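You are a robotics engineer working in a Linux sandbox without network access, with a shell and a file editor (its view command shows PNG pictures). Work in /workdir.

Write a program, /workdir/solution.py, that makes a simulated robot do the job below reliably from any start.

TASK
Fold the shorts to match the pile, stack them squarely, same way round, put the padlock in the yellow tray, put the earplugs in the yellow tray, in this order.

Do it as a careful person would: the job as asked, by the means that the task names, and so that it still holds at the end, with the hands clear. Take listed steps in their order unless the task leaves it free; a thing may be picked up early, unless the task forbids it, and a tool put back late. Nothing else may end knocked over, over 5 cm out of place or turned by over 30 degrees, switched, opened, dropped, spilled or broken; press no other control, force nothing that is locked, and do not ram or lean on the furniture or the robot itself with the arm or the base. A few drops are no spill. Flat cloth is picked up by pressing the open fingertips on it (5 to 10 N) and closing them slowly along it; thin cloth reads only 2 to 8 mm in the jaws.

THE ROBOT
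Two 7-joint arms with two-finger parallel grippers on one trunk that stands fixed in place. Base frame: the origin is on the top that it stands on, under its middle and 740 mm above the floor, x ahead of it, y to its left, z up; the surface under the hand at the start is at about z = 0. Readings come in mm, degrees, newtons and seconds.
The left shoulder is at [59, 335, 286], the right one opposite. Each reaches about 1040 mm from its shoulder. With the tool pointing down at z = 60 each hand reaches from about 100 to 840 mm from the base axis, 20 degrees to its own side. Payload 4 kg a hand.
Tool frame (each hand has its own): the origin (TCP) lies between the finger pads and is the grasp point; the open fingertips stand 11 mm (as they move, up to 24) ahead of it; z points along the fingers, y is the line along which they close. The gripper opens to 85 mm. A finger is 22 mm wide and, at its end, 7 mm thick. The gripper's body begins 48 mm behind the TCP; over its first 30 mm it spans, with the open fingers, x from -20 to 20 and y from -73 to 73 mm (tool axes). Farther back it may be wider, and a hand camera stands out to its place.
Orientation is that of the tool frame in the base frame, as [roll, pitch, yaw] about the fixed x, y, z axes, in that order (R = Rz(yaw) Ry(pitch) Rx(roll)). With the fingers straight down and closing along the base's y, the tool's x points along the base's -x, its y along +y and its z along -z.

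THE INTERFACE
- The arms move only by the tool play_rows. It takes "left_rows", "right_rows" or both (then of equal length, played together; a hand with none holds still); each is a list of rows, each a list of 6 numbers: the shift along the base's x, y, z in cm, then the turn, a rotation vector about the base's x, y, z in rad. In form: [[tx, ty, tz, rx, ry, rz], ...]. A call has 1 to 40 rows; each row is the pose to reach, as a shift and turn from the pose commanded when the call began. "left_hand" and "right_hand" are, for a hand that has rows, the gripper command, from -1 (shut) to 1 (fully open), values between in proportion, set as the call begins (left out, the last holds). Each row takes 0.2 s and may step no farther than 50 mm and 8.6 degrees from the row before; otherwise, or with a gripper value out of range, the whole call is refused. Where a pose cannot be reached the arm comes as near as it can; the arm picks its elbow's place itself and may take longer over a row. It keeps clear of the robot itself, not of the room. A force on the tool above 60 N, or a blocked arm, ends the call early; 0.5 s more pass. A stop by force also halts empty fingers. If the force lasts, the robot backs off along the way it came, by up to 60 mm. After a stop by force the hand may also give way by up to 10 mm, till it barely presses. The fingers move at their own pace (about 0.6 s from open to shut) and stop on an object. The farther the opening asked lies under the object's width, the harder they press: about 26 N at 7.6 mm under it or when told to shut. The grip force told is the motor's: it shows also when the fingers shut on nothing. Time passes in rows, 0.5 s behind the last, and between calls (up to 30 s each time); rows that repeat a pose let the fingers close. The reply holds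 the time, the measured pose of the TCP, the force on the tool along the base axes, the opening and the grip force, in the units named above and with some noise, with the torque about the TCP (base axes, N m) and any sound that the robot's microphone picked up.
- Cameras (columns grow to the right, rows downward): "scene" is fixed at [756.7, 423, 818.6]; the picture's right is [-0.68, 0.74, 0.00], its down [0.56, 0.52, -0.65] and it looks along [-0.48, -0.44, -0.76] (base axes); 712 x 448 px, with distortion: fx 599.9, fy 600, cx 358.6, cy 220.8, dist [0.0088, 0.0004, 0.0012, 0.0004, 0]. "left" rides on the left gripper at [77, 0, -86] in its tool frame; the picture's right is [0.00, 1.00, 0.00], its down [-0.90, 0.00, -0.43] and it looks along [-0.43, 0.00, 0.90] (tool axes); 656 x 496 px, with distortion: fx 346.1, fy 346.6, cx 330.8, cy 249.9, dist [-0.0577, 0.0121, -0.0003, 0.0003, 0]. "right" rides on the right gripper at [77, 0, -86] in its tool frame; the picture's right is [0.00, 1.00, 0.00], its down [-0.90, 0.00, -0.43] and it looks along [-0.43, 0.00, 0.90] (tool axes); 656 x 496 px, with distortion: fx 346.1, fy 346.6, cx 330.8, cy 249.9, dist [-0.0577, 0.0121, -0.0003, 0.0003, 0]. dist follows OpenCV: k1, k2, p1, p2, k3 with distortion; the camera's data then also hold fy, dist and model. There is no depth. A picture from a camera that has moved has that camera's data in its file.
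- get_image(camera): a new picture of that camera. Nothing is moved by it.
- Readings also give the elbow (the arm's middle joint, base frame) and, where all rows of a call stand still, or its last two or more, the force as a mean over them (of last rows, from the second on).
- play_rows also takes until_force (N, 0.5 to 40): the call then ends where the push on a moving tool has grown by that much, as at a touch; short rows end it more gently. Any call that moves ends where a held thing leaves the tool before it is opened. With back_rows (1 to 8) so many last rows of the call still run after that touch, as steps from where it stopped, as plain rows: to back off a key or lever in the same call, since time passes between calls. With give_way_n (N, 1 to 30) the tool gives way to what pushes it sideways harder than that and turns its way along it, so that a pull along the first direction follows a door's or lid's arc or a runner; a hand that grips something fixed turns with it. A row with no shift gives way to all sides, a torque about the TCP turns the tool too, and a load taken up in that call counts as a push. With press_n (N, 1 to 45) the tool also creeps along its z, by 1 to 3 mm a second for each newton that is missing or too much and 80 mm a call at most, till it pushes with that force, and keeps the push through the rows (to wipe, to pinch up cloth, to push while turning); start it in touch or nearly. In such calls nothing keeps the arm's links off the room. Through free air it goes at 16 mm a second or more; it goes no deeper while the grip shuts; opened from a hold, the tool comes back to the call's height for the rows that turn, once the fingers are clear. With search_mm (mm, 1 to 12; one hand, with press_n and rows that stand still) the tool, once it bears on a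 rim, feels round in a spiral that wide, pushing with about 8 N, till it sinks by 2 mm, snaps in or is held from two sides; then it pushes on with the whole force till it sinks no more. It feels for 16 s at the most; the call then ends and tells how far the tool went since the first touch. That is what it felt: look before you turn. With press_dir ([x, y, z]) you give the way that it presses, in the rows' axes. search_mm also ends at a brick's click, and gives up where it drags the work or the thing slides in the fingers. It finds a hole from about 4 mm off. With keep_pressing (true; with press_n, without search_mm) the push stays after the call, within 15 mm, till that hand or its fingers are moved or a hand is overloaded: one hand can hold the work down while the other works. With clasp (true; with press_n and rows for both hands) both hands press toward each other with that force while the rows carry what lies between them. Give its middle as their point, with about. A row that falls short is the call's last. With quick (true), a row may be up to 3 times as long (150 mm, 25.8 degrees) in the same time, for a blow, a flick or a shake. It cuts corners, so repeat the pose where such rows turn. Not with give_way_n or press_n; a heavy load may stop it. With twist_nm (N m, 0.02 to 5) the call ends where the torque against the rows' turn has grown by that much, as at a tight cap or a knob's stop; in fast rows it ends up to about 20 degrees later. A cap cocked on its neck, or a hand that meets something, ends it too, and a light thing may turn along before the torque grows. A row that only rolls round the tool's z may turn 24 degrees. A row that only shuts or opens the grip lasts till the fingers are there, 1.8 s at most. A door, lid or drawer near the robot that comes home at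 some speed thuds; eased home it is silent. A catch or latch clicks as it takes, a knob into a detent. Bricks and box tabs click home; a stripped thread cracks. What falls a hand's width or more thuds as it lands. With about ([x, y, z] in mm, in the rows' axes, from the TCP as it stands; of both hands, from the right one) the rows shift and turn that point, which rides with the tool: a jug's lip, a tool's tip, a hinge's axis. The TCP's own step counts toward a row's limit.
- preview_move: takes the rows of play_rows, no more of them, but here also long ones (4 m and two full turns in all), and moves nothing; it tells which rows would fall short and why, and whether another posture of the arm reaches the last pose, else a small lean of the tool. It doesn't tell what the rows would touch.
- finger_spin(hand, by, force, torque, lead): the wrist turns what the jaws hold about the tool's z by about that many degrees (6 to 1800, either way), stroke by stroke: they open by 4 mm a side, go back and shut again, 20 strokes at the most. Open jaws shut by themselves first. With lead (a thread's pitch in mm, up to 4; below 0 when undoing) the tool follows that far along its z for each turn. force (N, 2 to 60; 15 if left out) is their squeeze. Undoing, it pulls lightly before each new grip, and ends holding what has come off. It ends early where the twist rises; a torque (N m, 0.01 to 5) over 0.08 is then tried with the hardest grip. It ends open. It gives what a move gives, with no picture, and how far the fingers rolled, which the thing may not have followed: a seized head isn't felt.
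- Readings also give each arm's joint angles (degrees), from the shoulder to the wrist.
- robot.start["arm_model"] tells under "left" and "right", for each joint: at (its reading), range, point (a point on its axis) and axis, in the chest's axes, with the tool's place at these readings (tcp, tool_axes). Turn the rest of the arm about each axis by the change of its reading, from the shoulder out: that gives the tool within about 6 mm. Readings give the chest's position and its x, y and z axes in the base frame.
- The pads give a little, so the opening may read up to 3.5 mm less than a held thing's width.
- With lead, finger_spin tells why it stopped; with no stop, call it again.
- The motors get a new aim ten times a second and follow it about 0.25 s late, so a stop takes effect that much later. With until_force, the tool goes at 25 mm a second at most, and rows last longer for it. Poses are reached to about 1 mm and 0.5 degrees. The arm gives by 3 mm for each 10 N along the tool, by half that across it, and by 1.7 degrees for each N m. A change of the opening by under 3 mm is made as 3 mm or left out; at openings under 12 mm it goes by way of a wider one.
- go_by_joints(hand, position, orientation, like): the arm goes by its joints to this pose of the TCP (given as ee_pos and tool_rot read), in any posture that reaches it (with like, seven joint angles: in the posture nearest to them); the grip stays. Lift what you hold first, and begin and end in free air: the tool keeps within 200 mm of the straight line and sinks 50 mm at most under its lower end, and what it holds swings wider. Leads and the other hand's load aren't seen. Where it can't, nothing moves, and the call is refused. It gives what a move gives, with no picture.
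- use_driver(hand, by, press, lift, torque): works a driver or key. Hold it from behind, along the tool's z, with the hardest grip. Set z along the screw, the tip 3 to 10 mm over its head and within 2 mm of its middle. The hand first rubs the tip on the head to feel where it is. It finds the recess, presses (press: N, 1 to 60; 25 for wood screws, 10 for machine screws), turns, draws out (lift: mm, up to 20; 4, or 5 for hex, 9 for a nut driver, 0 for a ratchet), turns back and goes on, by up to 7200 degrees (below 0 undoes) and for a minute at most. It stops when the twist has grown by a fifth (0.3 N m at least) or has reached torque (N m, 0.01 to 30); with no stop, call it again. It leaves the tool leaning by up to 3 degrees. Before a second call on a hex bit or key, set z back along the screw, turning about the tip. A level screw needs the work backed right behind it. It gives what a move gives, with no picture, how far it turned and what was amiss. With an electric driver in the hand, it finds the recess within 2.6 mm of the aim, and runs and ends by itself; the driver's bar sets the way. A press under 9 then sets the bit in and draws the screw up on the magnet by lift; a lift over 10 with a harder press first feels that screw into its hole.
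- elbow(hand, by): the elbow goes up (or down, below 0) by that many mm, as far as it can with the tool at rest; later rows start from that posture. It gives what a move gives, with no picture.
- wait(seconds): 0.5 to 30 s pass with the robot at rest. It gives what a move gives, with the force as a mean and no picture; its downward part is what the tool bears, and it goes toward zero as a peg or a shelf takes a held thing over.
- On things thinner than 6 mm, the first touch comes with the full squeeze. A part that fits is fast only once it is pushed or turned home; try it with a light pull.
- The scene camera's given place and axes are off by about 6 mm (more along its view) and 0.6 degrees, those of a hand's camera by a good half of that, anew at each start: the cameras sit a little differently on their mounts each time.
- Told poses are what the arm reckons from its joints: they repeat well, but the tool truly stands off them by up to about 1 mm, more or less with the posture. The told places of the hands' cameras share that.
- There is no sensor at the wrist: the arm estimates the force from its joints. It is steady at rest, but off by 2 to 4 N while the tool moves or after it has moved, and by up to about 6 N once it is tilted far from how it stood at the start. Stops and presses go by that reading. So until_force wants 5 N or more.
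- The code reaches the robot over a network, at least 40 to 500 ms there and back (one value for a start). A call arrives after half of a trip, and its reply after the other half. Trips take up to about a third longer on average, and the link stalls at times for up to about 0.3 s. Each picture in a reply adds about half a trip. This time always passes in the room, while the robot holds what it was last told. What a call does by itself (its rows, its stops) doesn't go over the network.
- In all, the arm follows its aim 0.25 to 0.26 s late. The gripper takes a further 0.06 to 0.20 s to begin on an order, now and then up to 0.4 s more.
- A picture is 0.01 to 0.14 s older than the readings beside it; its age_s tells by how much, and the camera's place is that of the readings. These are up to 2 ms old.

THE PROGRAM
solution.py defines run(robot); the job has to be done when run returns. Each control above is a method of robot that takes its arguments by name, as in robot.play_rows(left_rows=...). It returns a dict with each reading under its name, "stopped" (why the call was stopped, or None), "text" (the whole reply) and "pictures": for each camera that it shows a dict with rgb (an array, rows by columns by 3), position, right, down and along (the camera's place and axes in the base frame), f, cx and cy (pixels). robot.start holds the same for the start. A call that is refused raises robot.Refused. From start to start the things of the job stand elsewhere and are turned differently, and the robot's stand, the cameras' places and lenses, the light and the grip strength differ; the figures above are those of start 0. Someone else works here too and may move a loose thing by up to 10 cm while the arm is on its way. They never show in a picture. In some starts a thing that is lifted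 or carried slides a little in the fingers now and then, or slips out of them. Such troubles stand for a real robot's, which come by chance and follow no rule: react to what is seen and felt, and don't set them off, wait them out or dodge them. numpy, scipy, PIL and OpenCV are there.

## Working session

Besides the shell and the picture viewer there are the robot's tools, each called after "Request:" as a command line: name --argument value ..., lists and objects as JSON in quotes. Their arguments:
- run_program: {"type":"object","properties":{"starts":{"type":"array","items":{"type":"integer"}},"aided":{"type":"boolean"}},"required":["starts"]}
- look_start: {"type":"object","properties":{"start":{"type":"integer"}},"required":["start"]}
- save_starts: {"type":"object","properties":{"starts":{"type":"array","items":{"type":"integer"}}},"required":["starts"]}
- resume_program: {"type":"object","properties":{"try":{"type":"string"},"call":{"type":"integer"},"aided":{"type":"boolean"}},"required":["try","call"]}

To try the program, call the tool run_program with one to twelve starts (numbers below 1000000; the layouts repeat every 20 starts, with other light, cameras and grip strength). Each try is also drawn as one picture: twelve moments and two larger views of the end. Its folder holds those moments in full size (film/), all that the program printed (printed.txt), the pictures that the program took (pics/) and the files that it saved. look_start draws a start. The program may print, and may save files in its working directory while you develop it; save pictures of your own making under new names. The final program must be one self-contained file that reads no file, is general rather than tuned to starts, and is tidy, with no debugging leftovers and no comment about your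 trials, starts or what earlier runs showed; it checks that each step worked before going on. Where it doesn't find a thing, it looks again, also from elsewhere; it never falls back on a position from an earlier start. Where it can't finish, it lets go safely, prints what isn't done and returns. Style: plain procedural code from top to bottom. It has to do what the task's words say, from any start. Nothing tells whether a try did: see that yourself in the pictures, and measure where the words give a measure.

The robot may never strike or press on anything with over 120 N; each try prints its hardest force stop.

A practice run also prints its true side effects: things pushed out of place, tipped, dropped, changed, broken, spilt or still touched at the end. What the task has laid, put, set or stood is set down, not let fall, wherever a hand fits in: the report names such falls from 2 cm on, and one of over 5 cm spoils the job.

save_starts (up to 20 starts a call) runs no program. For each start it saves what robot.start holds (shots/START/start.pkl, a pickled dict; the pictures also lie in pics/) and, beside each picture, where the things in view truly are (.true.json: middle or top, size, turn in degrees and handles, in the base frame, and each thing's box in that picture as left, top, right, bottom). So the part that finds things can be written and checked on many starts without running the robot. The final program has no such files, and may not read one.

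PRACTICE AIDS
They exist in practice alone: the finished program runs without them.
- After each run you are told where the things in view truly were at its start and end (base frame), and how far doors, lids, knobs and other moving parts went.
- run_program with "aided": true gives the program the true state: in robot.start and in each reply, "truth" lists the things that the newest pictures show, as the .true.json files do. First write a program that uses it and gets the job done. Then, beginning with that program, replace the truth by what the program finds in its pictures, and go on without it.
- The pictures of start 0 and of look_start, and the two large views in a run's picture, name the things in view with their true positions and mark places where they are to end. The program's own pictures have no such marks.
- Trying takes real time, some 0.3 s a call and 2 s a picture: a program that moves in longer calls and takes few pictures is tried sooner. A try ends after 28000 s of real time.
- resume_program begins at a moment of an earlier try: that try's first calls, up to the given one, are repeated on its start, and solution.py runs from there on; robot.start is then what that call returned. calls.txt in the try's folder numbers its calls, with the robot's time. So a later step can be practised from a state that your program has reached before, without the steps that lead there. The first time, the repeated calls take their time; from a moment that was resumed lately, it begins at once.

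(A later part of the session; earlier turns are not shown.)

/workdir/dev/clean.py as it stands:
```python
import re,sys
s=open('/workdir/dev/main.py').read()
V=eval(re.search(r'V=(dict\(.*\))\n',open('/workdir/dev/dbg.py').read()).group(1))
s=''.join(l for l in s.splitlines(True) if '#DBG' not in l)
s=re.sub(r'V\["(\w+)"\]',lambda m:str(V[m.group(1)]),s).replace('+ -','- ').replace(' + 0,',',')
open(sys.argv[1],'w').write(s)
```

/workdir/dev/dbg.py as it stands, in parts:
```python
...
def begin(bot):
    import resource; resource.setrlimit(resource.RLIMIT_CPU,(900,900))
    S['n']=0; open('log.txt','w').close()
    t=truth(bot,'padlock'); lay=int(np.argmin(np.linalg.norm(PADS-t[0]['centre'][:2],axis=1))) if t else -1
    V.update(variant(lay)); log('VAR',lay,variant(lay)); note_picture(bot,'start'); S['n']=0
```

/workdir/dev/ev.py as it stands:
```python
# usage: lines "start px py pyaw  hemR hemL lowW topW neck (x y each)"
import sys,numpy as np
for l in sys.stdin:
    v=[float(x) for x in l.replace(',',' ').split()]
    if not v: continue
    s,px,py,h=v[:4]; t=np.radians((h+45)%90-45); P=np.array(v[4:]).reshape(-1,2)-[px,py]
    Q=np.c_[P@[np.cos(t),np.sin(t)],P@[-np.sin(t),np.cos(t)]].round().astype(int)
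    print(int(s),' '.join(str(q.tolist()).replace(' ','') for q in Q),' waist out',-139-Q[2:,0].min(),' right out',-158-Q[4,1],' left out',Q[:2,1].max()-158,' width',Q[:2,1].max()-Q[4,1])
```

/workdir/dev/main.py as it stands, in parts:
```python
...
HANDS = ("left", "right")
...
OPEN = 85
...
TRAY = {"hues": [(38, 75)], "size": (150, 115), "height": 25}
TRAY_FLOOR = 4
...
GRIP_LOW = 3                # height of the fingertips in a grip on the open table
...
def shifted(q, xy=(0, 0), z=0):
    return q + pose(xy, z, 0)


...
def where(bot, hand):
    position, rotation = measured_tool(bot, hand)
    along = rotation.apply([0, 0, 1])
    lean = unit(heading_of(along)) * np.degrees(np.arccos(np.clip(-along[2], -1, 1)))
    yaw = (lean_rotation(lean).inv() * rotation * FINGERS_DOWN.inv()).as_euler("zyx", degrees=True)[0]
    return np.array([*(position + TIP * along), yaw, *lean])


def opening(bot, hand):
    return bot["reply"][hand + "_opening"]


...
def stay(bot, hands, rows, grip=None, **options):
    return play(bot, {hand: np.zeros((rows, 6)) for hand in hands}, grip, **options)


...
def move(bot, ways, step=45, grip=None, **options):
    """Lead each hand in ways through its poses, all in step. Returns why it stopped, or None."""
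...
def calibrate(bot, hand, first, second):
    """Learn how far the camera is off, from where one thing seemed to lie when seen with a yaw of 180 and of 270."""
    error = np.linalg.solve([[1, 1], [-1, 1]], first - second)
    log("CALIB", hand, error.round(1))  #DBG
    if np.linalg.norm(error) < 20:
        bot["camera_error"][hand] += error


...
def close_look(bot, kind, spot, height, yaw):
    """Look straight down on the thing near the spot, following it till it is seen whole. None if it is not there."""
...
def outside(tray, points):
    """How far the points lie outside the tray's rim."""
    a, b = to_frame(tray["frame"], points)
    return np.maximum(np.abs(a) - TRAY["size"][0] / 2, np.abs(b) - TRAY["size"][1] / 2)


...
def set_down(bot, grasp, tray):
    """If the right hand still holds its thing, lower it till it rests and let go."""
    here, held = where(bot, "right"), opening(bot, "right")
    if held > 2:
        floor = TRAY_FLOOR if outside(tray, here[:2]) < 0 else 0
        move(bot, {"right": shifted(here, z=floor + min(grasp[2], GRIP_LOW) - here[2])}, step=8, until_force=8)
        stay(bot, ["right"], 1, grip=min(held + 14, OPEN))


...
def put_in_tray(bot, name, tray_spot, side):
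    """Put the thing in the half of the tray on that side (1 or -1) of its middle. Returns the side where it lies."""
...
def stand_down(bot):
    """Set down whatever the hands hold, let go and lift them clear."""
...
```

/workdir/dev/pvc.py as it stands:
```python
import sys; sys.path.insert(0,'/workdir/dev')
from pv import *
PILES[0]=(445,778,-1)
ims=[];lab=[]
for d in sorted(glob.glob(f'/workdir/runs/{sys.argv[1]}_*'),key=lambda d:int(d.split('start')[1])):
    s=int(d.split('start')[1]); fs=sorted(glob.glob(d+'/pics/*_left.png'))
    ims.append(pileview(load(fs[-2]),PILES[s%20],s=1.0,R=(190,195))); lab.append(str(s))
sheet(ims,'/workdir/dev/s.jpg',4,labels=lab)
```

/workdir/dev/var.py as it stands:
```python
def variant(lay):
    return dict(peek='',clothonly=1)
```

View /workdir/dev/s.jpg

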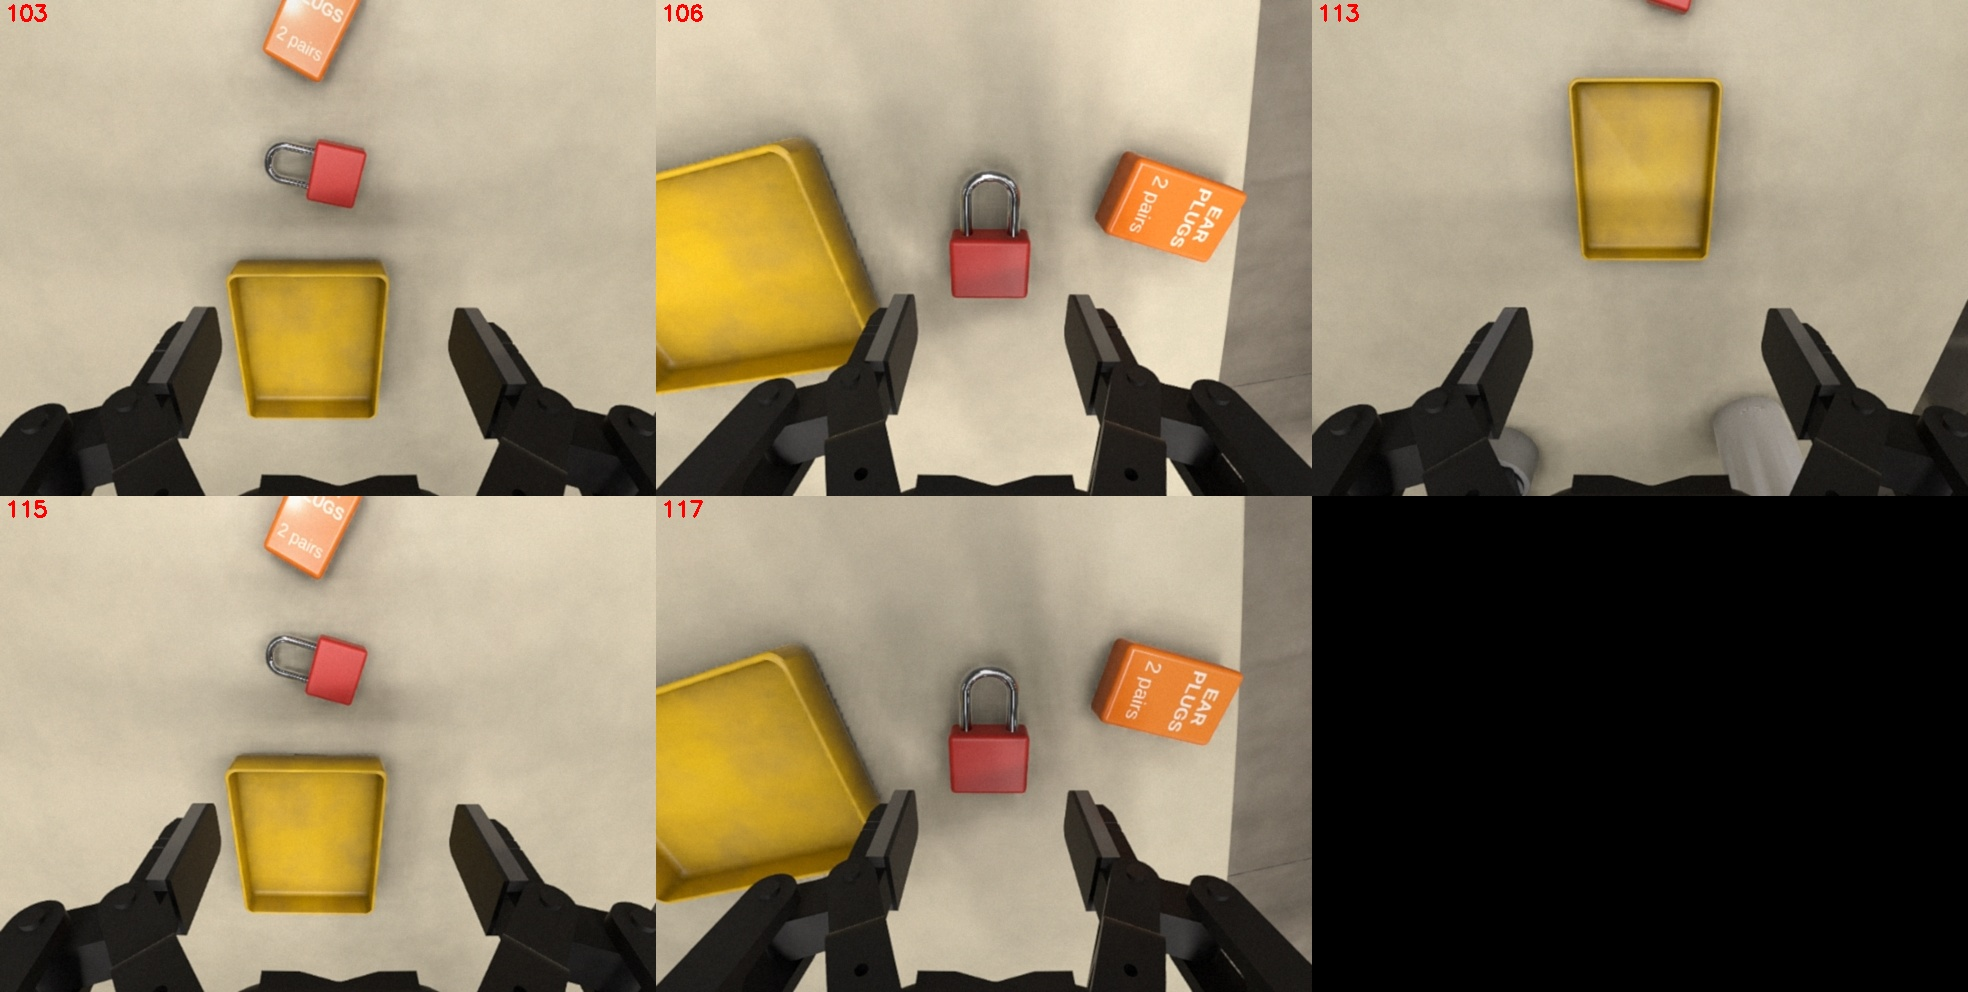

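```bash
cd /workdir && cat dev/mk.sh dev/mk7.sh dev/lg.sh; cat dev/exp7.py | head -40; grep -n "DBG" dev/main.py | head -60; sed -n 66,84p runs/052_start197/calls.txt
```

```text
#!/bin/bash
cat /workdir/dev/main.py /workdir/dev/dbg.py /workdir/dev/var.py > /workdir/solution.py; python3 -m py_compile /workdir/solution.py; date +%T
#!/bin/bash
( cat /workdir/dev/main.py /workdir/dev/dbg.py /workdir/dev/var.py /workdir/dev/exp7.py; echo "WHICH=$1; PLAN=$2" ) > /workdir/solution.py; python3 -m py_compile /workdir/solution.py; date +%T
#!/bin/bash
# usage: lg.sh runprefix pattern
for d in /workdir/runs/$1*; do echo == $(basename $d) $(grep -h VAR $d/log.txt); grep -hE "$2" $d/log.txt | sed -E 's/ j\[[^]]*\] e\[[^]]*\]//g; s/ F\[[^]]*\]//g; s/\(1 is at the shoulder\)//; s/approached as far as the arm can//; s/; the commanded pose.*//' | cut -c1-${3:-230}; done

def run(robot):
    bot = {"robot": robot, "reply": robot.start, "camera_error": {hand: np.zeros(2) for hand in HANDS}}
    begin(bot)
    T = [([-5.7, 4.8], [249.1, 487.5], -2.3, 266.4, 306.8), ([4.7, 8.8], [361.1, 524.9], 18.1, 274.6, 310.7),
         ([-2.9, 3.1], [209.8, 636.3], -21.6, 270.7, 308.9), ([-2.9, -0.6], [281.0, 612.0], 5.8, 267.7, 309.4),
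         ([0.6, -1.1], [333.6, 516.5], 2.3, 270.7, 306.6), ([-1.4, -2.7], [271.4, 634.8], 4.6, 268.5, 308.3), ([2.5, 0.3], [280.2, 636.4], 8.0, 272.4, 308.2), ([2.8, 2.8], [254.3, 634.8], 16.3, 272.1, 308.9), ([-3.9, -1.4], [257.0, 627.6], 2.3, 268.5, 308.6)]
    here = where(bot, 'left')
    err, o, h, length, width = T[WHICH]
    bot['camera_error']['left'] += err; pile = (np.array(o), h)
    square_up(bot, pile, length, width)
131:    note(bot, list(rows))  #DBG
187:        note(bot, [hand])  #DBG
189:        log("REFUSED", hand)  #DBG
198:    note_picture(bot, hand)  #DBG
207:    log("CALIB", hand, error.round(1))  #DBG
446:    peek(bot, "closed")  #DBG
470:        log("EDGE", hand, to_base(frame, *edges[hand]).round(1))  #DBG
494:    peek(bot, "laid")  #DBG
517:        log("FLAT", frame[0].round(1), round(frame[1], 1), round(length), {k: round(v) for k, v in half.items()}, len(flat) * 4)  #DBG
561:        log("PILE", pile[0][0].round(1), *np.round([pile[0][1], *pile[1:]], 1), len(points) * 4)  #DBG
578:        log("HALF", to_base(frame, waist, edge[0]).round(1), round(frame[1], 1), round(len(a) / area, 3), edge.round(), round(gap + INSET), (b.max() - edge.min()).round())  #DBG
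608:    log("DRAG", short, round(np.linalg.norm(stations[0][0] - stations[-1][0])))  #DBG
610:    peek(bot, "hang")  #DBG
613:    peek(bot, "over")  #DBG
615:    peek(bot, "lay")  #DBG
620:    peek(bot, "rfree")  #DBG
626:    peek(bot, "drag")  #DBG
673:    log("STACK", *np.round([a.min(), a.max() - length, b.min(), b.max() - width]), "front", round(a[b < 50].min(initial=length)), "side", round(b[a < 60].min(initial=width)), "leg", round(leg - width), is_creased(pictures[1], pile, length))  #DBG
674:    judge(bot)  #DBG
684:    log("STROKE", np.round(spot), heading, round(way))  #DBG
757:    log("ROOM", round(outside(tray, swept).min()), blocks)  #DBG
769:        log("GRIP slide", where(bot, "right")[2].round(), away.round())  #DBG
779:    log("TRAYAT", (yellow.sum() / max((seen & (beyond < 0)).sum(), 1)).round(2), ((yellow & (beyond > 10)).sum() / max(yellow.sum(), 1)).round(3))  #DBG
823:        log("THING", name, guess.round(1), round(thing["frame"][1]), thing["size"].round(), round(thing["misfit"]), "out", round(outside(tray, thing["outline"]).max()), "TRAY", tray_spot.round(1), round(tray["frame"][1]), tray["size"].round())  #DBG
829:        log("AGAIN", again and (again["body"] - guess).round(1), again and again["size"].round())  #DBG
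865:    begin(bot)  #DBG
869:        if V.get("clothonly"): return  #DBG
66 148.5 s play_rows
67 148.7 s get_image
68 151.1 s play_rows
69 151.4 s get_image
70 153.7 s play_rows
71 153.9 s get_image
72 157.6 s play_rows
73 157.9 s get_image
74 161.7 s play_rows
75 161.9 s get_image
76 163.8 s play_rows
77 164.0 s get_image
78 165.7 s play_rows
79 165.9 s get_image
80 168.3 s play_rows
81 168.6 s get_image
82 172.5 s play_rows
83 172.7 s get_image
84 175.5 s play_rows
```

```bash
cd /workdir && cat > solution.py <<'E'
def run(robot):
    print([l for l in robot.start["text"].split("\n") if not l.startswith(("left", "chest"))])
    r = robot.wait(seconds=0.5)
    print([l for l in r["text"].split("\n") if not l.startswith(("left", "chest"))])
E
```

```text
(no output)
```

Request:
resume_program --try "052_start197" --call 96

```text
start 197: the program ran to its end; ended at 198 s after 1 calls; force stops 0; side effects: padlock was let fall 2 cm into its place; picture: runs/053_start197/film.png
truly, at the start (base frame, mm): blue work shorts middle [372.0, 195.0, 3.0], its own corners (two of the hem, then the upper outer ends) [[610.0, -122.0, 7.0], [610.0, 512.0, 7.0], [130.0, 393.0, 7.0], [131.0, 0.0, 11.0]], the middle of its top edge [130.0, 195.0, 2.0], 100% lying open; padlock middle [524.0, -198.0, 9.0], turned -12.0 degrees; issue tray top [380.0, -195.0, 4.0], turned 90.0 degrees; earplugs middle [606.0, -202.0, 10.0], turned -118.0 degrees; yellow tray middle [380.0, -195.0, 13.0], turned 90.0 degrees
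truly, at the end (base frame, mm): blue work shorts middle [456.0, 715.0, 41.0], its own corners (two of the hem, then the upper outer ends) [[331.0, 829.0, 33.0], [312.0, 845.0, 17.0], [301.0, 710.0, 35.0], [305.0, 704.0, 51.0]], the middle of its top edge [378.0, 535.0, 44.0], 31% lying open; padlock middle [519.0, -198.0, 19.0], turned 72.0 degrees; issue tray top [380.0, -195.0, 4.0], turned 90.0 degrees; earplugs middle [606.0, -202.0, 10.0], turned -118.0 degrees; yellow tray middle [380.0, -195.0, 13.0], turned 90.0 degrees
['t: 196.3', 'right_ee_pos: [520.4, -213.3, 71.4]', 'right_tool_rot: [-179.5, 0.0, 74.8]', 'right_force: [-1.8, -0.6, -0.6]', 'right_wrist_torque: [0.16, -0.15, 0.13]', 'right_opening: 0.0', 'right_gripper_force: 31.0', 'right_joint angles: [-8.3, 45.0, -35.8, 97.5, 32.9, 48.9, 32.9]', 'right_elbow: [351.1, -379.1, 585.9]', "right joints allow a turn about the tool's z of: [290.0, -170.0]", 'stopped in row 4 (right hand): the held thing left the tool; the commanded pose is now the measured one']
['t: 197.6', 'right_ee_pos: [520.3, -213.3, 71.3]', 'right_tool_rot: [-179.5, 0.0, 74.8]', 'right_force: [-1.8, -0.6, -0.6]', 'right_mean force: [-1.74, -0.56, -0.6]', 'right_wrist_torque: [0.16, -0.14, 0.13]', 'right_opening: 0.0', 'right_gripper_force: 31.0', 'right_joint angles: [-8.3, 45.0, -35.8, 97.6, 32.9, 48.8, 32.9]', 'right_elbow: [351.1, -379.1, 585.9]']
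```

Request:
resume_program --try "052_start197" --call 86

```text
start 197: the program ran to its end; ended at 180 s after 1 calls; force stops 0; side effects: none; picture: runs/054_start197/film.png
truly, at the start (base frame, mm): blue work shorts middle [372.0, 195.0, 3.0], its own corners (two of the hem, then the upper outer ends) [[610.0, -122.0, 7.0], [610.0, 512.0, 7.0], [130.0, 393.0, 7.0], [131.0, 0.0, 11.0]], the middle of its top edge [130.0, 195.0, 2.0], 100% lying open; padlock middle [524.0, -198.0, 9.0], turned -12.0 degrees; issue tray top [380.0, -195.0, 4.0], turned 90.0 degrees; earplugs middle [606.0, -202.0, 10.0], turned -118.0 degrees; yellow tray middle [380.0, -195.0, 13.0], turned 90.0 degrees
truly, at the end (base frame, mm): blue work shorts middle [456.0, 715.0, 41.0], its own corners (two of the hem, then the upper outer ends) [[331.0, 829.0, 33.0], [312.0, 845.0, 17.0], [301.0, 710.0, 35.0], [305.0, 704.0, 51.0]], the middle of its top edge [378.0, 535.0, 44.0], 31% lying open; padlock middle [525.0, -199.0, 9.0], turned -15.0 degrees; issue tray top [380.0, -195.0, 4.0], turned 90.0 degrees; earplugs middle [606.0, -202.0, 10.0], turned -118.0 degrees; yellow tray middle [380.0, -195.0, 13.0], turned 90.0 degrees
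['t: 178.8', 'right_ee_pos: [521.3, -213.2, 69.0]', 'right_tool_rot: [179.9, 0.0, 78.1]', 'right_force: [-1.3, 0.9, -0.5]', 'right_wrist_torque: [-0.16, -0.11, 0.18]', 'right_opening: 0.0', 'right_gripper_force: 28.4', 'right_joint angles: [-7.2, 44.5, -34.0, 98.1, 32.3, 47.4, 36.5]', 'right_elbow: [349.1, -373.1, 587.9]', "right joints allow a turn about the tool's z of: [290.0, -160.0]", 'stopped in row 4 (right hand): the held thing left the tool; the commanded pose is now the measured one']
['t: 180.1', 'right_ee_pos: [521.3, -213.2, 69.0]', 'right_tool_rot: [179.9, 0.0, 78.1]', 'right_force: [-1.2, 0.7, -0.7]', 'right_mean force: [-1.22, 0.65, -0.62]', 'right_wrist_torque: [-0.19, -0.13, 0.18]', 'right_opening: 0.0', 'right_gripper_force: 28.3', 'right_joint angles: [-7.2, 44.6, -34.1, 98.0, 32.3, 47.5, 36.5]', 'right_elbow: [350.2, -372.9, 588.0]']
```

```bash
cd /workdir && cp dev/clean_051.py solution.py
```

```text
(no output)
```

```bash
cd /workdir && cp dev/main.py dev/main_051.py && cat dev/var.py && python3 - <<'E'
s=open('dev/main.py').read()
old='''    """If the right hand still holds its thing, lower it till it rests and let go."""
    here, held = where(bot, "right"), opening(bot, "right")
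    if held > 2:
        floor = TRAY_FLOOR if outside(tray, here[:2]) < 0 else 0
        move(bot, {"right": shifted(here, z=floor + min(grasp[2], GRIP_LOW) - here[2])}, step=8, until_force=8)
        stay(bot, ["right"], 1, grip=min(held + 14, OPEN))
'''
new='''    """If the right hand still holds its thing, lower it till it rests. Then open the jaws and rise."""
    here, held = where(bot, "right"), opening(bot, "right")
    if held > 2:
        floor = TRAY_FLOOR if outside(tray, here[:2]) < 0 else 0
        move(bot, {"right": shifted(here, z=floor + min(grasp[2], GRIP_LOW) - here[2])}, step=8, until_force=8)
    stay(bot, ["right"], 1, grip=min(held + 14, OPEN))
'''
assert old in s
s=s.replace(old,new.replace(" Then open the jaws and rise."," Then open the jaws."))
open('dev/main.py','w').write(s)
E
cat > dev/exp8.py <<'E'

def run(robot):
    bot = {"robot": robot, "reply": robot.start, "camera_error": {hand: np.zeros(2) for hand in HANDS}}
    begin(bot)
    if MODE == 1:
        stay(bot, ["right"], 1, grip=14)
    here = where(bot, "right")
    print(move(bot, {"right": shifted(here, z=110 - here[2])}, step=25))
    if MODE == 0:
        print(move(bot, {"right": shifted(here, z=110 - here[2])}, step=25))
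        return
    first = close_look(bot, TRAY, np.array([380., -195]), 300, 180)
    second = close_look(bot, TRAY, first["body"], 300, 270)
    calibrate(bot, "right", first["body"], second["body"])
    side = put_in_tray(bot, "padlock", first["body"], 1)
    put_in_tray(bot, "earplugs", first["body"], -side)
    stand_down(bot)
E
( cat dev/main.py dev/dbg.py dev/var.py dev/exp8.py; echo "MODE=0" ) > solution.py
```

```text
def variant(lay):
    return dict(peek='',clothonly=1)
```

Request:
resume_program --try "052_start197" --call 96 --aided true

```text
start 197: the program ran to its end; ended at 199 s after 2 calls; force stops 0; side effects: padlock was let fall 2 cm into its place; picture: runs/055_start197/film.png
truly, at the start (base frame, mm): blue work shorts middle [372.0, 195.0, 3.0], its own corners (two of the hem, then the upper outer ends) [[610.0, -122.0, 7.0], [610.0, 512.0, 7.0], [130.0, 393.0, 7.0], [131.0, 0.0, 11.0]], the middle of its top edge [130.0, 195.0, 2.0], 100% lying open; padlock middle [524.0, -198.0, 9.0], turned -12.0 degrees; issue tray top [380.0, -195.0, 4.0], turned 90.0 degrees; earplugs middle [606.0, -202.0, 10.0], turned -118.0 degrees; yellow tray middle [380.0, -195.0, 13.0], turned 90.0 degrees
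truly, at the end (base frame, mm): blue work shorts middle [456.0, 715.0, 41.0], its own corners (two of the hem, then the upper outer ends) [[331.0, 829.0, 33.0], [312.0, 845.0, 17.0], [301.0, 710.0, 35.0], [305.0, 704.0, 51.0]], the middle of its top edge [378.0, 535.0, 44.0], 31% lying open; padlock middle [519.0, -198.0, 19.0], turned 72.0 degrees; issue tray top [380.0, -195.0, 4.0], turned 90.0 degrees; earplugs middle [606.0, -202.0, 10.0], turned -118.0 degrees; yellow tray middle [380.0, -195.0, 13.0], turned 90.0 degrees; folded blue shorts middle [437.0, 728.0, 24.0], turned 110.0 degrees; folded blue shorts middle [440.0, 735.0, 8.0], turned 108.0 degrees
stopped in row 1 (right hand): the held thing left the tool; the commanded pose is now the measured one
None
```

```bash
cd /workdir && ( cat dev/main.py dev/dbg.py dev/var.py dev/exp8.py; echo "MODE=1" ) > solution.py
```

```text
(no output)
```

Request:
resume_program --try "052_start197" --call 96 --aided true

```text
start 197: the program ran to its end; ended at 275 s after 50 calls; force stops 0; side effects: padlock was let fall 4 cm into its place; picture: runs/056_start197/film.png
truly, at the start (base frame, mm): blue work shorts middle [372.0, 195.0, 3.0], its own corners (two of the hem, then the upper outer ends) [[610.0, -122.0, 7.0], [610.0, 512.0, 7.0], [130.0, 393.0, 7.0], [131.0, 0.0, 11.0]], the middle of its top edge [130.0, 195.0, 2.0], 100% lying open; padlock middle [524.0, -198.0, 9.0], turned -12.0 degrees; issue tray top [380.0, -195.0, 4.0], turned 90.0 degrees; earplugs middle [606.0, -202.0, 10.0], turned -118.0 degrees; yellow tray middle [380.0, -195.0, 13.0], turned 90.0 degrees
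truly, at the end (base frame, mm): blue work shorts middle [456.0, 715.0, 41.0], its own corners (two of the hem, then the upper outer ends) [[331.0, 829.0, 33.0], [312.0, 845.0, 17.0], [301.0, 710.0, 35.0], [305.0, 704.0, 51.0]], the middle of its top edge [378.0, 535.0, 44.0], 31% lying open; padlock middle [413.0, -207.0, 13.0], turned 16.0 degrees; issue tray top [380.0, -195.0, 4.0], turned 90.0 degrees; earplugs middle [351.0, -194.0, 14.0], turned 0.0 degrees; yellow tray middle [380.0, -195.0, 13.0], turned 90.0 degrees; folded blue shorts middle [437.0, 728.0, 24.0], turned 110.0 degrees; folded blue shorts middle [440.0, 735.0, 8.0], turned 108.0 degrees
None
```

```bash
cd /workdir; dev/lg.sh 056 "THING|AGAIN|ROOM|TOBJ|stopped|TRAYAT|CALIB|set_down|put_in"
```

```text
== 056_start197 VAR 17 {'peek': '', 'clothonly': 1}
   TOBJ padlock [519.0, -198.0, 19.0] 72.0 90
   TOBJ earplugs [606.0, -202.0, 10.0] -118.0 0
   TOBJ yellow tray [380.0, -195.0, 13.0] 90.0 0
CALIB right [-0.8 -1.8]
THING padlock [ 512.4 -214.5] 77 [70. 26.] 4 out 73 TRAY [ 379.5 -195. ] 180 [147. 114.]
ROOM 27 0
#15 t222.2 put_in_tray r [513.5,-214.8,48.4] [-102,0,0] o43.5 g0.0
AGAIN [ 1.3 -6.9] [77. 19.]
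#17 t225.2 put_in_tray r [511.4,-213.9,2.5] [-102,0,0] o43.5 g0.0
#18 t227.2 put_in_tray r [511.8,-214.5,2.7] [-103,0,0] o16.8 g38.7
#20 t230.7 take_to_tray r [407.9,-212.5,48.4] [-90,0,0] o0.0 g30.2 stopped in row 5 (right hand): the held thing left the tool
#21 t231.9 set_down r [407.9,-212.4,48.3] [-90,0,0] o14.0 g0.0
#22 t233.4 put_in_tray r [407.3,-212.6,110.0] [-90,0,0] o14.0 g0.1
   TOBJ padlock [413.0, -207.0, 13.0] 16.0 0
THING padlock [ 417.  -222.2] 105 [66. 36.] 2 out -12 TRAY [ 379.5 -195. ] 180 [148. 114.]
THING earplugs [ 606.8 -201.4] 151 [55. 37.] 1 out 183 TRAY [ 380.  -194.5] 180 [148. 115.]
ROOM 126 0
#35 t250.5 put_in_tray r [606.7,-201.7,47.5] [151,0,0] o55.2 g0.2
AGAIN [ 2.8 -1.8] [58. 35.]
#37 t253.5 put_in_tray r [606.9,-201.5,3.4] [151,0,0] o55.2 g0.1
#38 t255.2 put_in_tray r [606.6,-201.6,3.9] [151,0,0] o36.0 g38.9
   TOBJ earplugs [351.0, -194.0, 54.0] 0.0 0
TRAYAT 0.65 0.0
#42 t263.7 set_down r [351.5,-194.7,7.7] [-90,0,0] o36.0 g38.9
#43 t264.9 set_down r [351.6,-194.7,6.4] [-90,0,0] o49.5 g0.1
#44 t266.8 put_in_tray r [351.9,-194.4,110.9] [-90,0,0] o49.5 g0.1
   TOBJ earplugs [351.0, -194.0, 14.0] 0.0 0
THING earplugs [ 351.1 -194.2] 90 [55. 37.] 1 out -28 TRAY [ 380.  -194.5] 180 [148. 114.]
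```

```bash
cd /workdir && python3 dev/clean.py /workdir/solution.py; cp solution.py dev/clean_057.py; awk 'length>120' solution.py; python3 -m py_compile solution.py; diff dev/clean_051.py solution.py; grep -nE "DBG|log\(|truth|open\(" solution.py
```

```text
775c775
<     """If the right hand still holds its thing, lower it till it rests and let go."""
---
>     """If the right hand still holds its thing, lower it till it rests. Then open the jaws."""
780c780
<         stay(bot, ["right"], 1, grip=min(held + 14, OPEN))
---
>     stay(bot, ["right"], 1, grip=min(held + 14, OPEN))
```

Request:
run_program --starts '[204,205,206,207,208,209,210,211,212,213,214,215]'

```text
start 204: the program ran to its end; ended at 237 s after 138 calls; force stops 0; side effects: none; picture: runs/057_start204/film.png
truly, at the start (base frame, mm): blue work shorts middle [372.0, 145.0, 3.0], its own corners (two of the hem, then the upper outer ends) [[610.0, -172.0, 7.0], [610.0, 462.0, 7.0], [130.0, 343.0, 7.0], [131.0, -50.0, 11.0]], the middle of its top edge [130.0, 145.0, 2.0], 100% lying open; padlock middle [522.0, -288.0, 9.0], turned -1.0 degrees; issue tray top [380.0, -245.0, 4.0], turned 90.0 degrees; earplugs middle [591.0, -358.0, 10.0], turned 145.0 degrees; yellow tray middle [380.0, -245.0, 13.0], turned 90.0 degrees
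truly, at the end (base frame, mm): blue work shorts middle [475.0, 669.0, 42.0], its own corners (two of the hem, then the upper outer ends) [[397.0, 813.0, 27.0], [374.0, 829.0, 26.0], [327.0, 723.0, 34.0], [328.0, 711.0, 52.0]], the middle of its top edge [335.0, 529.0, 42.0], 30% lying open; padlock middle [409.0, -246.0, 13.0], turned 0.0 degrees; issue tray top [380.0, -245.0, 4.0], turned 90.0 degrees; earplugs middle [352.0, -243.0, 14.0], turned -180.0 degrees; yellow tray middle [380.0, -245.0, 13.0], turned 90.0 degrees; folded blue shorts middle [467.0, 675.0, 24.0], turned 91.0 degrees
Done.

start 205: the program ran to its end; ended at 199 s after 111 calls; force stops 0; side effects: none; picture: runs/057_start205/film.png
truly, at the start (base frame, mm): blue work shorts middle [372.0, 245.0, 3.0], its own corners (two of the hem, then the upper outer ends) [[610.0, -72.0, 7.0], [610.0, 562.0, 7.0], [130.0, 443.0, 7.0], [131.0, 50.0, 11.0]], the middle of its top edge [130.0, 245.0, 2.0], 100% lying open; padlock middle [594.0, -205.0, 9.0], turned 94.0 degrees; issue tray top [380.0, -145.0, 4.0], turned 90.0 degrees; earplugs middle [500.0, -172.0, 10.0], turned 18.0 degrees; yellow tray middle [380.0, -145.0, 13.0], turned 90.0 degrees
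truly, at the end (base frame, mm): blue work shorts middle [484.0, 735.0, 42.0], its own corners (two of the hem, then the upper outer ends) [[403.0, 886.0, 33.0], [383.0, 901.0, 28.0], [335.0, 787.0, 37.0], [340.0, 769.0, 53.0]], the middle of its top edge [342.0, 594.0, 44.0], 31% lying open; padlock middle [408.0, -146.0, 13.0], turned -180.0 degrees; issue tray top [380.0, -145.0, 4.0], turned 90.0 degrees; earplugs middle [352.0, -146.0, 14.0], turned 180.0 degrees; yellow tray middle [380.0, -145.0, 13.0], turned 90.0 degrees; folded blue shorts middle [472.0, 753.0, 24.0], turned 92.0 degrees; folded blue shorts middle [477.0, 759.0, 8.0], turned 90.0 degrees
Done.

start 206: the program ran to its end; ended at 199 s after 119 calls; force stops 0; side effects: none; picture: runs/057_start206/film.png
truly, at the start (base frame, mm): blue work shorts middle [372.0, 195.0, 3.0], its own corners (two of the hem, then the upper outer ends) [[610.0, -122.0, 7.0], [610.0, 512.0, 7.0], [130.0, 393.0, 7.0], [131.0, 0.0, 11.0]], the middle of its top edge [130.0, 195.0, 2.0], 100% lying open; padlock middle [532.0, -194.0, 9.0], turned 55.0 degrees; issue tray top [380.0, -195.0, 4.0], turned 90.0 degrees; earplugs middle [611.0, -229.0, 10.0], turned 0.0 degrees; yellow tray middle [380.0, -195.0, 13.0], turned 90.0 degrees
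truly, at the end (base frame, mm): blue work shorts middle [359.0, 708.0, 42.0], its own corners (two of the hem, then the upper outer ends) [[319.0, 864.0, 34.0], [306.0, 896.0, 20.0], [238.0, 789.0, 34.0], [236.0, 786.0, 52.0]], the middle of its top edge [187.0, 613.0, 45.0], 30% lying open; padlock middle [409.0, -195.0, 13.0], turned -179.0 degrees; issue tray top [380.0, -195.0, 4.0], turned 90.0 degrees; earplugs middle [351.0, -195.0, 14.0], turned 0.0 degrees; yellow tray middle [380.0, -195.0, 13.0], turned 90.0 degrees; folded blue shorts middle [351.0, 728.0, 24.0], turned 78.0 degrees; folded blue shorts middle [358.0, 733.0, 8.0], turned 76.0 degrees
Done.

start 207: the program ran to its end; ended at 217 s after 126 calls; force stops 0; side effects: none; picture: runs/057_start207/film.png
truly, at the start (base frame, mm): blue work shorts middle [372.0, 295.0, 3.0], its own corners (two of the hem, then the upper outer ends) [[610.0, -22.0, 7.0], [610.0, 612.0, 7.0], [130.0, 493.0, 7.0], [131.0, 100.0, 11.0]], the middle of its top edge [130.0, 295.0, 2.0], 100% lying open; padlock middle [563.0, -235.0, 9.0], turned 135.0 degrees; issue tray top [380.0, -95.0, 4.0], turned 90.0 degrees; earplugs middle [583.0, -116.0, 10.0], turned 100.0 degrees; yellow tray middle [380.0, -95.0, 13.0], turned 90.0 degrees
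truly, at the end (base frame, mm): blue work shorts middle [357.0, 808.0, 41.0], its own corners (two of the hem, then the upper outer ends) [[238.0, 928.0, 33.0], [212.0, 945.0, 23.0], [200.0, 816.0, 36.0], [209.0, 800.0, 52.0]], the middle of its top edge [268.0, 632.0, 39.0], 31% lying open; padlock middle [409.0, -93.0, 13.0], turned -179.0 degrees; issue tray top [380.0, -95.0, 4.0], turned 90.0 degrees; earplugs middle [351.0, -94.0, 14.0], turned -180.0 degrees; yellow tray middle [380.0, -95.0, 13.0], turned 90.0 degrees; folded blue shorts middle [339.0, 825.0, 24.0], turned 107.0 degrees; folded blue shorts middle [342.0, 831.0, 8.0], turned 105.0 degrees
Done.

start 208: the program ran to its end; ended at 249 s after 121 calls; force stops 0; side effects: none; picture: runs/057_start208/film.png
truly, at the start (base frame, mm): blue work shorts middle [372.0, 95.0, 3.0], its own corners (two of the hem, then the upper outer ends) [[610.0, -222.0, 7.0], [610.0, 412.0, 7.0], [130.0, 293.0, 7.0], [131.0, -100.0, 11.0]], the middle of its top edge [130.0, 95.0, 2.0], 100% lying open; padlock middle [612.0, -283.0, 9.0], turned -137.0 degrees; issue tray top [380.0, -295.0, 4.0], turned 90.0 degrees; earplugs middle [512.0, -266.0, 10.0], turned 79.0 degrees; yellow tray middle [380.0, -295.0, 13.0], turned 90.0 degrees
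truly, at the end (base frame, mm): blue work shorts middle [402.0, 623.0, 43.0], its own corners (two of the hem, then the upper outer ends) [[339.0, 769.0, 33.0], [320.0, 797.0, 20.0], [262.0, 687.0, 37.0], [262.0, 665.0, 60.0]], the middle of its top edge [256.0, 494.0, 37.0], 30% lying open; padlock middle [409.0, -296.0, 13.0], turned 0.0 degrees; issue tray top [380.0, -295.0, 4.0], turned 90.0 degrees; earplugs middle [351.0, -296.0, 14.0], turned -180.0 degrees; yellow tray middle [380.0, -295.0, 13.0], turned 90.0 degrees; folded blue shorts middle [388.0, 637.0, 24.0], turned 88.0 degrees; folded blue shorts middle [393.0, 642.0, 8.0], turned 86.0 degrees
Done.

start 209: the program ran to its end; ended at 234 s after 111 calls; force stops 0; side effects: none; picture: runs/057_start209/film.png
truly, at the start (base frame, mm): blue work shorts middle [372.0, 195.0, 3.0], its own corners (two of the hem, then the upper outer ends) [[610.0, -122.0, 7.0], [610.0, 512.0, 7.0], [130.0, 393.0, 7.0], [131.0, 0.0, 11.0]], the middle of its top edge [130.0, 195.0, 2.0], 100% lying open; padlock middle [591.0, -268.0, 9.0], turned -6.0 degrees; issue tray top [380.0, -195.0, 4.0], turned 90.0 degrees; earplugs middle [514.0, -188.0, 10.0], turned -129.0 degrees; yellow tray middle [380.0, -195.0, 13.0], turned 90.0 degrees
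truly, at the end (base frame, mm): blue work shorts middle [379.0, 712.0, 42.0], its own corners (two of the hem, then the upper outer ends) [[373.0, 851.0, 34.0], [349.0, 902.0, 9.0], [258.0, 809.0, 33.0], [256.0, 793.0, 54.0]], the middle of its top edge [206.0, 626.0, 35.0], 32% lying open; padlock middle [409.0, -195.0, 13.0], turned -1.0 degrees; issue tray top [380.0, -195.0, 4.0], turned 90.0 degrees; earplugs middle [351.0, -195.0, 14.0], turned 0.0 degrees; yellow tray middle [380.0, -195.0, 13.0], turned 90.0 degrees; folded blue shorts middle [377.0, 733.0, 24.0], turned 74.0 degrees; folded blue shorts middle [383.0, 737.0, 8.0], turned 71.0 degrees
Done.

start 210: the program ran to its end; ended at 213 s after 121 calls; force stops 0; side effects: none; picture: runs/057_start210/film.png
truly, at the start (base frame, mm): blue work shorts middle [372.0, 195.0, 3.0], its own corners (two of the hem, then the upper outer ends) [[610.0, -122.0, 7.0], [610.0, 512.0, 7.0], [130.0, 393.0, 7.0], [131.0, 0.0, 11.0]], the middle of its top edge [130.0, 195.0, 2.0], 100% lying open; padlock middle [580.0, -224.0, 9.0], turned 19.0 degrees; issue tray top [380.0, -195.0, 4.0], turned 90.0 degrees; earplugs middle [496.0, -201.0, 10.0], turned -168.0 degrees; yellow tray middle [380.0, -195.0, 13.0], turned 90.0 degrees
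truly, at the end (base frame, mm): blue work shorts middle [463.0, 681.0, 42.0], its own corners (two of the hem, then the upper outer ends) [[393.0, 821.0, 33.0], [369.0, 853.0, 19.0], [315.0, 741.0, 35.0], [324.0, 727.0, 56.0]], the middle of its top edge [319.0, 548.0, 42.0], 31% lying open; padlock middle [409.0, -191.0, 13.0], turned -178.0 degrees; issue tray top [378.0, -195.0, 4.0], turned 90.0 degrees; earplugs middle [351.0, -194.0, 14.0], turned 0.0 degrees; yellow tray middle [378.0, -195.0, 13.0], turned 90.0 degrees; folded blue shorts middle [452.0, 696.0, 24.0], turned 90.0 degrees; folded blue shorts middle [458.0, 702.0, 8.0], turned 87.0 degrees
Done.

start 211: the program ran to its end; ended at 216 s after 112 calls; force stops 0; side effects: none; picture: runs/057_start211/film.png
truly, at the start (base frame, mm): blue work shorts middle [372.0, 195.0, 3.0], its own corners (two of the hem, then the upper outer ends) [[610.0, -122.0, 7.0], [610.0, 512.0, 7.0], [130.0, 393.0, 7.0], [131.0, 0.0, 11.0]], the middle of its top edge [130.0, 195.0, 2.0], 100% lying open; padlock middle [555.0, -269.0, 9.0], turned -85.0 degrees; issue tray top [380.0, -195.0, 4.0], turned 90.0 degrees; earplugs middle [562.0, -195.0, 10.0], turned 31.0 degrees; yellow tray middle [380.0, -195.0, 13.0], turned 90.0 degrees
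truly, at the end (base frame, mm): blue work shorts middle [458.0, 702.0, 41.0], its own corners (two of the hem, then the upper outer ends) [[353.0, 820.0, 33.0], [321.0, 834.0, 11.0], [295.0, 720.0, 38.0], [313.0, 696.0, 60.0]], the middle of its top edge [356.0, 534.0, 41.0], 32% lying open; padlock middle [410.0, -196.0, 13.0], turned -1.0 degrees; issue tray top [380.0, -195.0, 4.0], turned 90.0 degrees; earplugs middle [351.0, -195.0, 14.0], turned -180.0 degrees; yellow tray middle [380.0, -195.0, 13.0], turned 90.0 degrees; folded blue shorts middle [443.0, 724.0, 8.0], turned 106.0 degrees
Done.

start 212: the program ran to its end; ended at 210 s after 119 calls; force stops 0; side effects: none; picture: runs/057_start212/film.png
truly, at the start (base frame, mm): blue work shorts middle [372.0, 295.0, 3.0], its own corners (two of the hem, then the upper outer ends) [[610.0, -22.0, 7.0], [610.0, 612.0, 7.0], [130.0, 493.0, 7.0], [131.0, 100.0, 11.0]], the middle of its top edge [130.0, 295.0, 2.0], 100% lying open; padlock middle [554.0, -108.0, 9.0], turned 1.0 degrees; issue tray top [380.0, -95.0, 4.0], turned 90.0 degrees; earplugs middle [403.0, -260.0, 10.0], turned 161.0 degrees; yellow tray middle [380.0, -95.0, 13.0], turned 90.0 degrees
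truly, at the end (base frame, mm): blue work shorts middle [404.0, 771.0, 42.0], its own corners (two of the hem, then the upper outer ends) [[321.0, 915.0, 33.0], [299.0, 939.0, 25.0], [253.0, 820.0, 35.0], [264.0, 812.0, 54.0]], the middle of its top edge [267.0, 630.0, 46.0], 31% lying open; padlock middle [410.0, -96.0, 13.0], turned -1.0 degrees; issue tray top [380.0, -95.0, 4.0], turned 90.0 degrees; earplugs middle [351.0, -95.0, 14.0], turned 180.0 degrees; yellow tray middle [380.0, -95.0, 13.0], turned 90.0 degrees; folded blue shorts middle [388.0, 785.0, 24.0], turned 93.0 degrees; folded blue shorts middle [393.0, 791.0, 8.0], turned 91.0 degrees
Done.

start 213: the program ran to its end; ended at 253 s after 127 calls; force stops 0; side effects: none; picture: runs/057_start213/film.png
truly, at the start (base frame, mm): blue work shorts middle [372.0, 195.0, 3.0], its own corners (two of the hem, then the upper outer ends) [[610.0, -122.0, 7.0], [610.0, 512.0, 7.0], [130.0, 393.0, 7.0], [131.0, 0.0, 11.0]], the middle of its top edge [130.0, 195.0, 2.0], 100% lying open; padlock middle [520.0, -165.0, 9.0], turned -173.0 degrees; issue tray top [380.0, -195.0, 4.0], turned 90.0 degrees; earplugs middle [576.0, -249.0, 10.0], turned 38.0 degrees; yellow tray middle [380.0, -195.0, 13.0], turned 90.0 degrees
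truly, at the end (base frame, mm): blue work shorts middle [379.0, 678.0, 42.0], its own corners (two of the hem, then the upper outer ends) [[290.0, 811.0, 33.0], [269.0, 846.0, 24.0], [229.0, 722.0, 35.0], [249.0, 714.0, 58.0]], the middle of its top edge [258.0, 535.0, 50.0], 30% lying open; padlock middle [410.0, -194.0, 13.0], turned -178.0 degrees; issue tray top [380.0, -195.0, 4.0], turned 90.0 degrees; earplugs middle [352.0, -195.0, 14.0], turned 180.0 degrees; yellow tray middle [380.0, -195.0, 13.0], turned 90.0 degrees; folded blue shorts middle [363.0, 694.0, 24.0], turned 98.0 degrees; folded blue shorts middle [367.0, 701.0, 8.0], turned 96.0 degrees
Done.

start 214: the program ran to its end; ended at 217 s after 111 calls; force stops 0; side effects: none; picture: runs/057_start214/film.png
truly, at the start (base frame, mm): blue work shorts middle [372.0, 295.0, 3.0], its own corners (two of the hem, then the upper outer ends) [[610.0, -22.0, 7.0], [610.0, 612.0, 7.0], [130.0, 493.0, 7.0], [131.0, 100.0, 11.0]], the middle of its top edge [130.0, 295.0, 2.0], 100% lying open; padlock middle [514.0, -76.0, 9.0], turned 47.0 degrees; issue tray top [380.0, -95.0, 4.0], turned 90.0 degrees; earplugs middle [589.0, -198.0, 10.0], turned 44.0 degrees; yellow tray middle [380.0, -95.0, 13.0], turned 90.0 degrees
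truly, at the end (base frame, mm): blue work shorts middle [414.0, 763.0, 42.0], its own corners (two of the hem, then the upper outer ends) [[317.0, 901.0, 33.0], [298.0, 925.0, 24.0], [267.0, 789.0, 35.0], [271.0, 788.0, 54.0]], the middle of its top edge [300.0, 607.0, 48.0], 30% lying open; padlock middle [410.0, -92.0, 13.0], turned -177.0 degrees; issue tray top [380.0, -95.0, 4.0], turned 90.0 degrees; earplugs middle [352.0, -94.0, 14.0], turned -180.0 degrees; yellow tray middle [380.0, -95.0, 13.0], turned 90.0 degrees; folded blue shorts middle [398.0, 780.0, 24.0], turned 97.0 degrees; folded blue shorts middle [402.0, 786.0, 8.0], turned 94.0 degrees
Done.

start 215: the program ran to its end; ended at 214 s after 110 calls; force stops 0; side effects: none; picture: runs/057_start215/film.png
truly, at the start (base frame, mm): blue work shorts middle [372.0, 295.0, 3.0], its own corners (two of the hem, then the upper outer ends) [[610.0, -22.0, 7.0], [610.0, 612.0, 7.0], [130.0, 493.0, 7.0], [131.0, 100.0, 11.0]], the middle of its top edge [130.0, 295.0, 2.0], 100% lying open; padlock middle [510.0, -99.0, 9.0], turned 86.0 degrees; issue tray top [380.0, -95.0, 4.0], turned 90.0 degrees; earplugs middle [495.0, -232.0, 10.0], turned -135.0 degrees; yellow tray middle [380.0, -95.0, 13.0], turned 90.0 degrees
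truly, at the end (base frame, mm): blue work shorts middle [446.0, 776.0, 41.0], its own corners (two of the hem, then the upper outer ends) [[360.0, 923.0, 33.0], [341.0, 952.0, 27.0], [298.0, 818.0, 36.0], [305.0, 808.0, 54.0]], the middle of its top edge [319.0, 627.0, 44.0], 31% lying open; padlock middle [411.0, -96.0, 13.0], turned -178.0 degrees; issue tray top [380.0, -95.0, 4.0], turned 90.0 degrees; earplugs middle [353.0, -95.0, 14.0], turned 0.0 degrees; yellow tray middle [380.0, -95.0, 13.0], turned 90.0 degrees; folded blue shorts middle [431.0, 794.0, 24.0], turned 95.0 degrees; folded blue shorts middle [436.0, 800.0, 8.0], turned 92.0 degrees
Done.
```

```bash
cd /workdir && python3 dev/ev.py <<'E'
204 467 675 91 397 813 374 829 327 723 328 711 335 529
205 472 753 92 403 886 383 901 335 787 340 769 342 594
206 351 728 78 319 864 306 896 238 789 236 786 187 613
207 339 825 107 238 928 212 945 200 816 209 800 268 632
208 388 637 88 339 769 320 797 262 687 262 665 256 494
209 377 733 74 373 851 349 902 258 809 256 793 206 626
210 452 696 90 393 821 369 853 315 741 324 727 319 548
211 440 717 108 353 820 321 834 295 720 313 696 356 534
212 388 785 93 321 915 299 939 253 820 264 812 267 630
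213 363 694 98 290 811 269 846 229 722 249 714 258 535
214 398 780 97 317 901 298 925 267 789 271 788 300 607
215 431 794 95 360 923 341 952 298 818 305 808 319 627
E
for d in runs/057_*; do echo $d $(ls $d/pics/*left.png | wc -l) $(ls $d/pics/*right.png | wc -l); done; python3 dev/pvc.py 057
```

```text
204 [-68,139] [-90,156] [-139,50] [-138,38] [-135,-144]  waist out 0  right out -14  left out -2  width 300
205 [-64,135] [-84,151] [-136,39] [-131,21] [-135,-154]  waist out -3  right out -4  left out -7  width 305
206 [-60,126] [-79,155] [-123,36] [-125,33] [-137,-147]  waist out -2  right out -11  left out -3  width 302
207 [-66,128] [-86,152] [-136,32] [-132,14] [-124,-164]  waist out -3  right out 6  left out -6  width 316
208 [-54,130] [-74,158] [-128,46] [-127,24] [-127,-148]  waist out -11  right out -10  left out 0  width 306
209 [-36,112] [-73,155] [-135,40] [-133,24] [-135,-150]  waist out -4  right out -8  left out -3  width 305
210 [-59,125] [-83,157] [-137,45] [-128,31] [-133,-148]  waist out -2  right out -10  left out -1  width 305
211 [-51,125] [-77,148] [-137,48] [-127,19] [-136,-148]  waist out -2  right out -10  left out -10  width 296
212 [-60,133] [-81,158] [-133,42] [-122,33] [-129,-148]  waist out -6  right out -10  left out 0  width 306
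213 [-56,126] [-72,164] [-129,46] [-110,36] [-126,-143]  waist out -10  right out -15  left out 6  width 307
214 [-66,130] [-82,156] [-129,25] [-125,23] [-118,-160]  waist out -10  right out 2  left out -2  width 316
215 [-59,135] [-76,165] [-130,36] [-124,25] [-126,-157]  waist out -9  right out -1  left out 7  width 322
runs/057_start204 18 25
runs/057_start205 14 22
runs/057_start206 16 22
runs/057_start207 16 26
runs/057_start208 14 27
runs/057_start209 14 22
runs/057_start210 16 23
runs/057_start211 14 23
runs/057_start212 16 22
runs/057_start213 18 22
runs/057_start214 14 22
runs/057_start215 14 22
```

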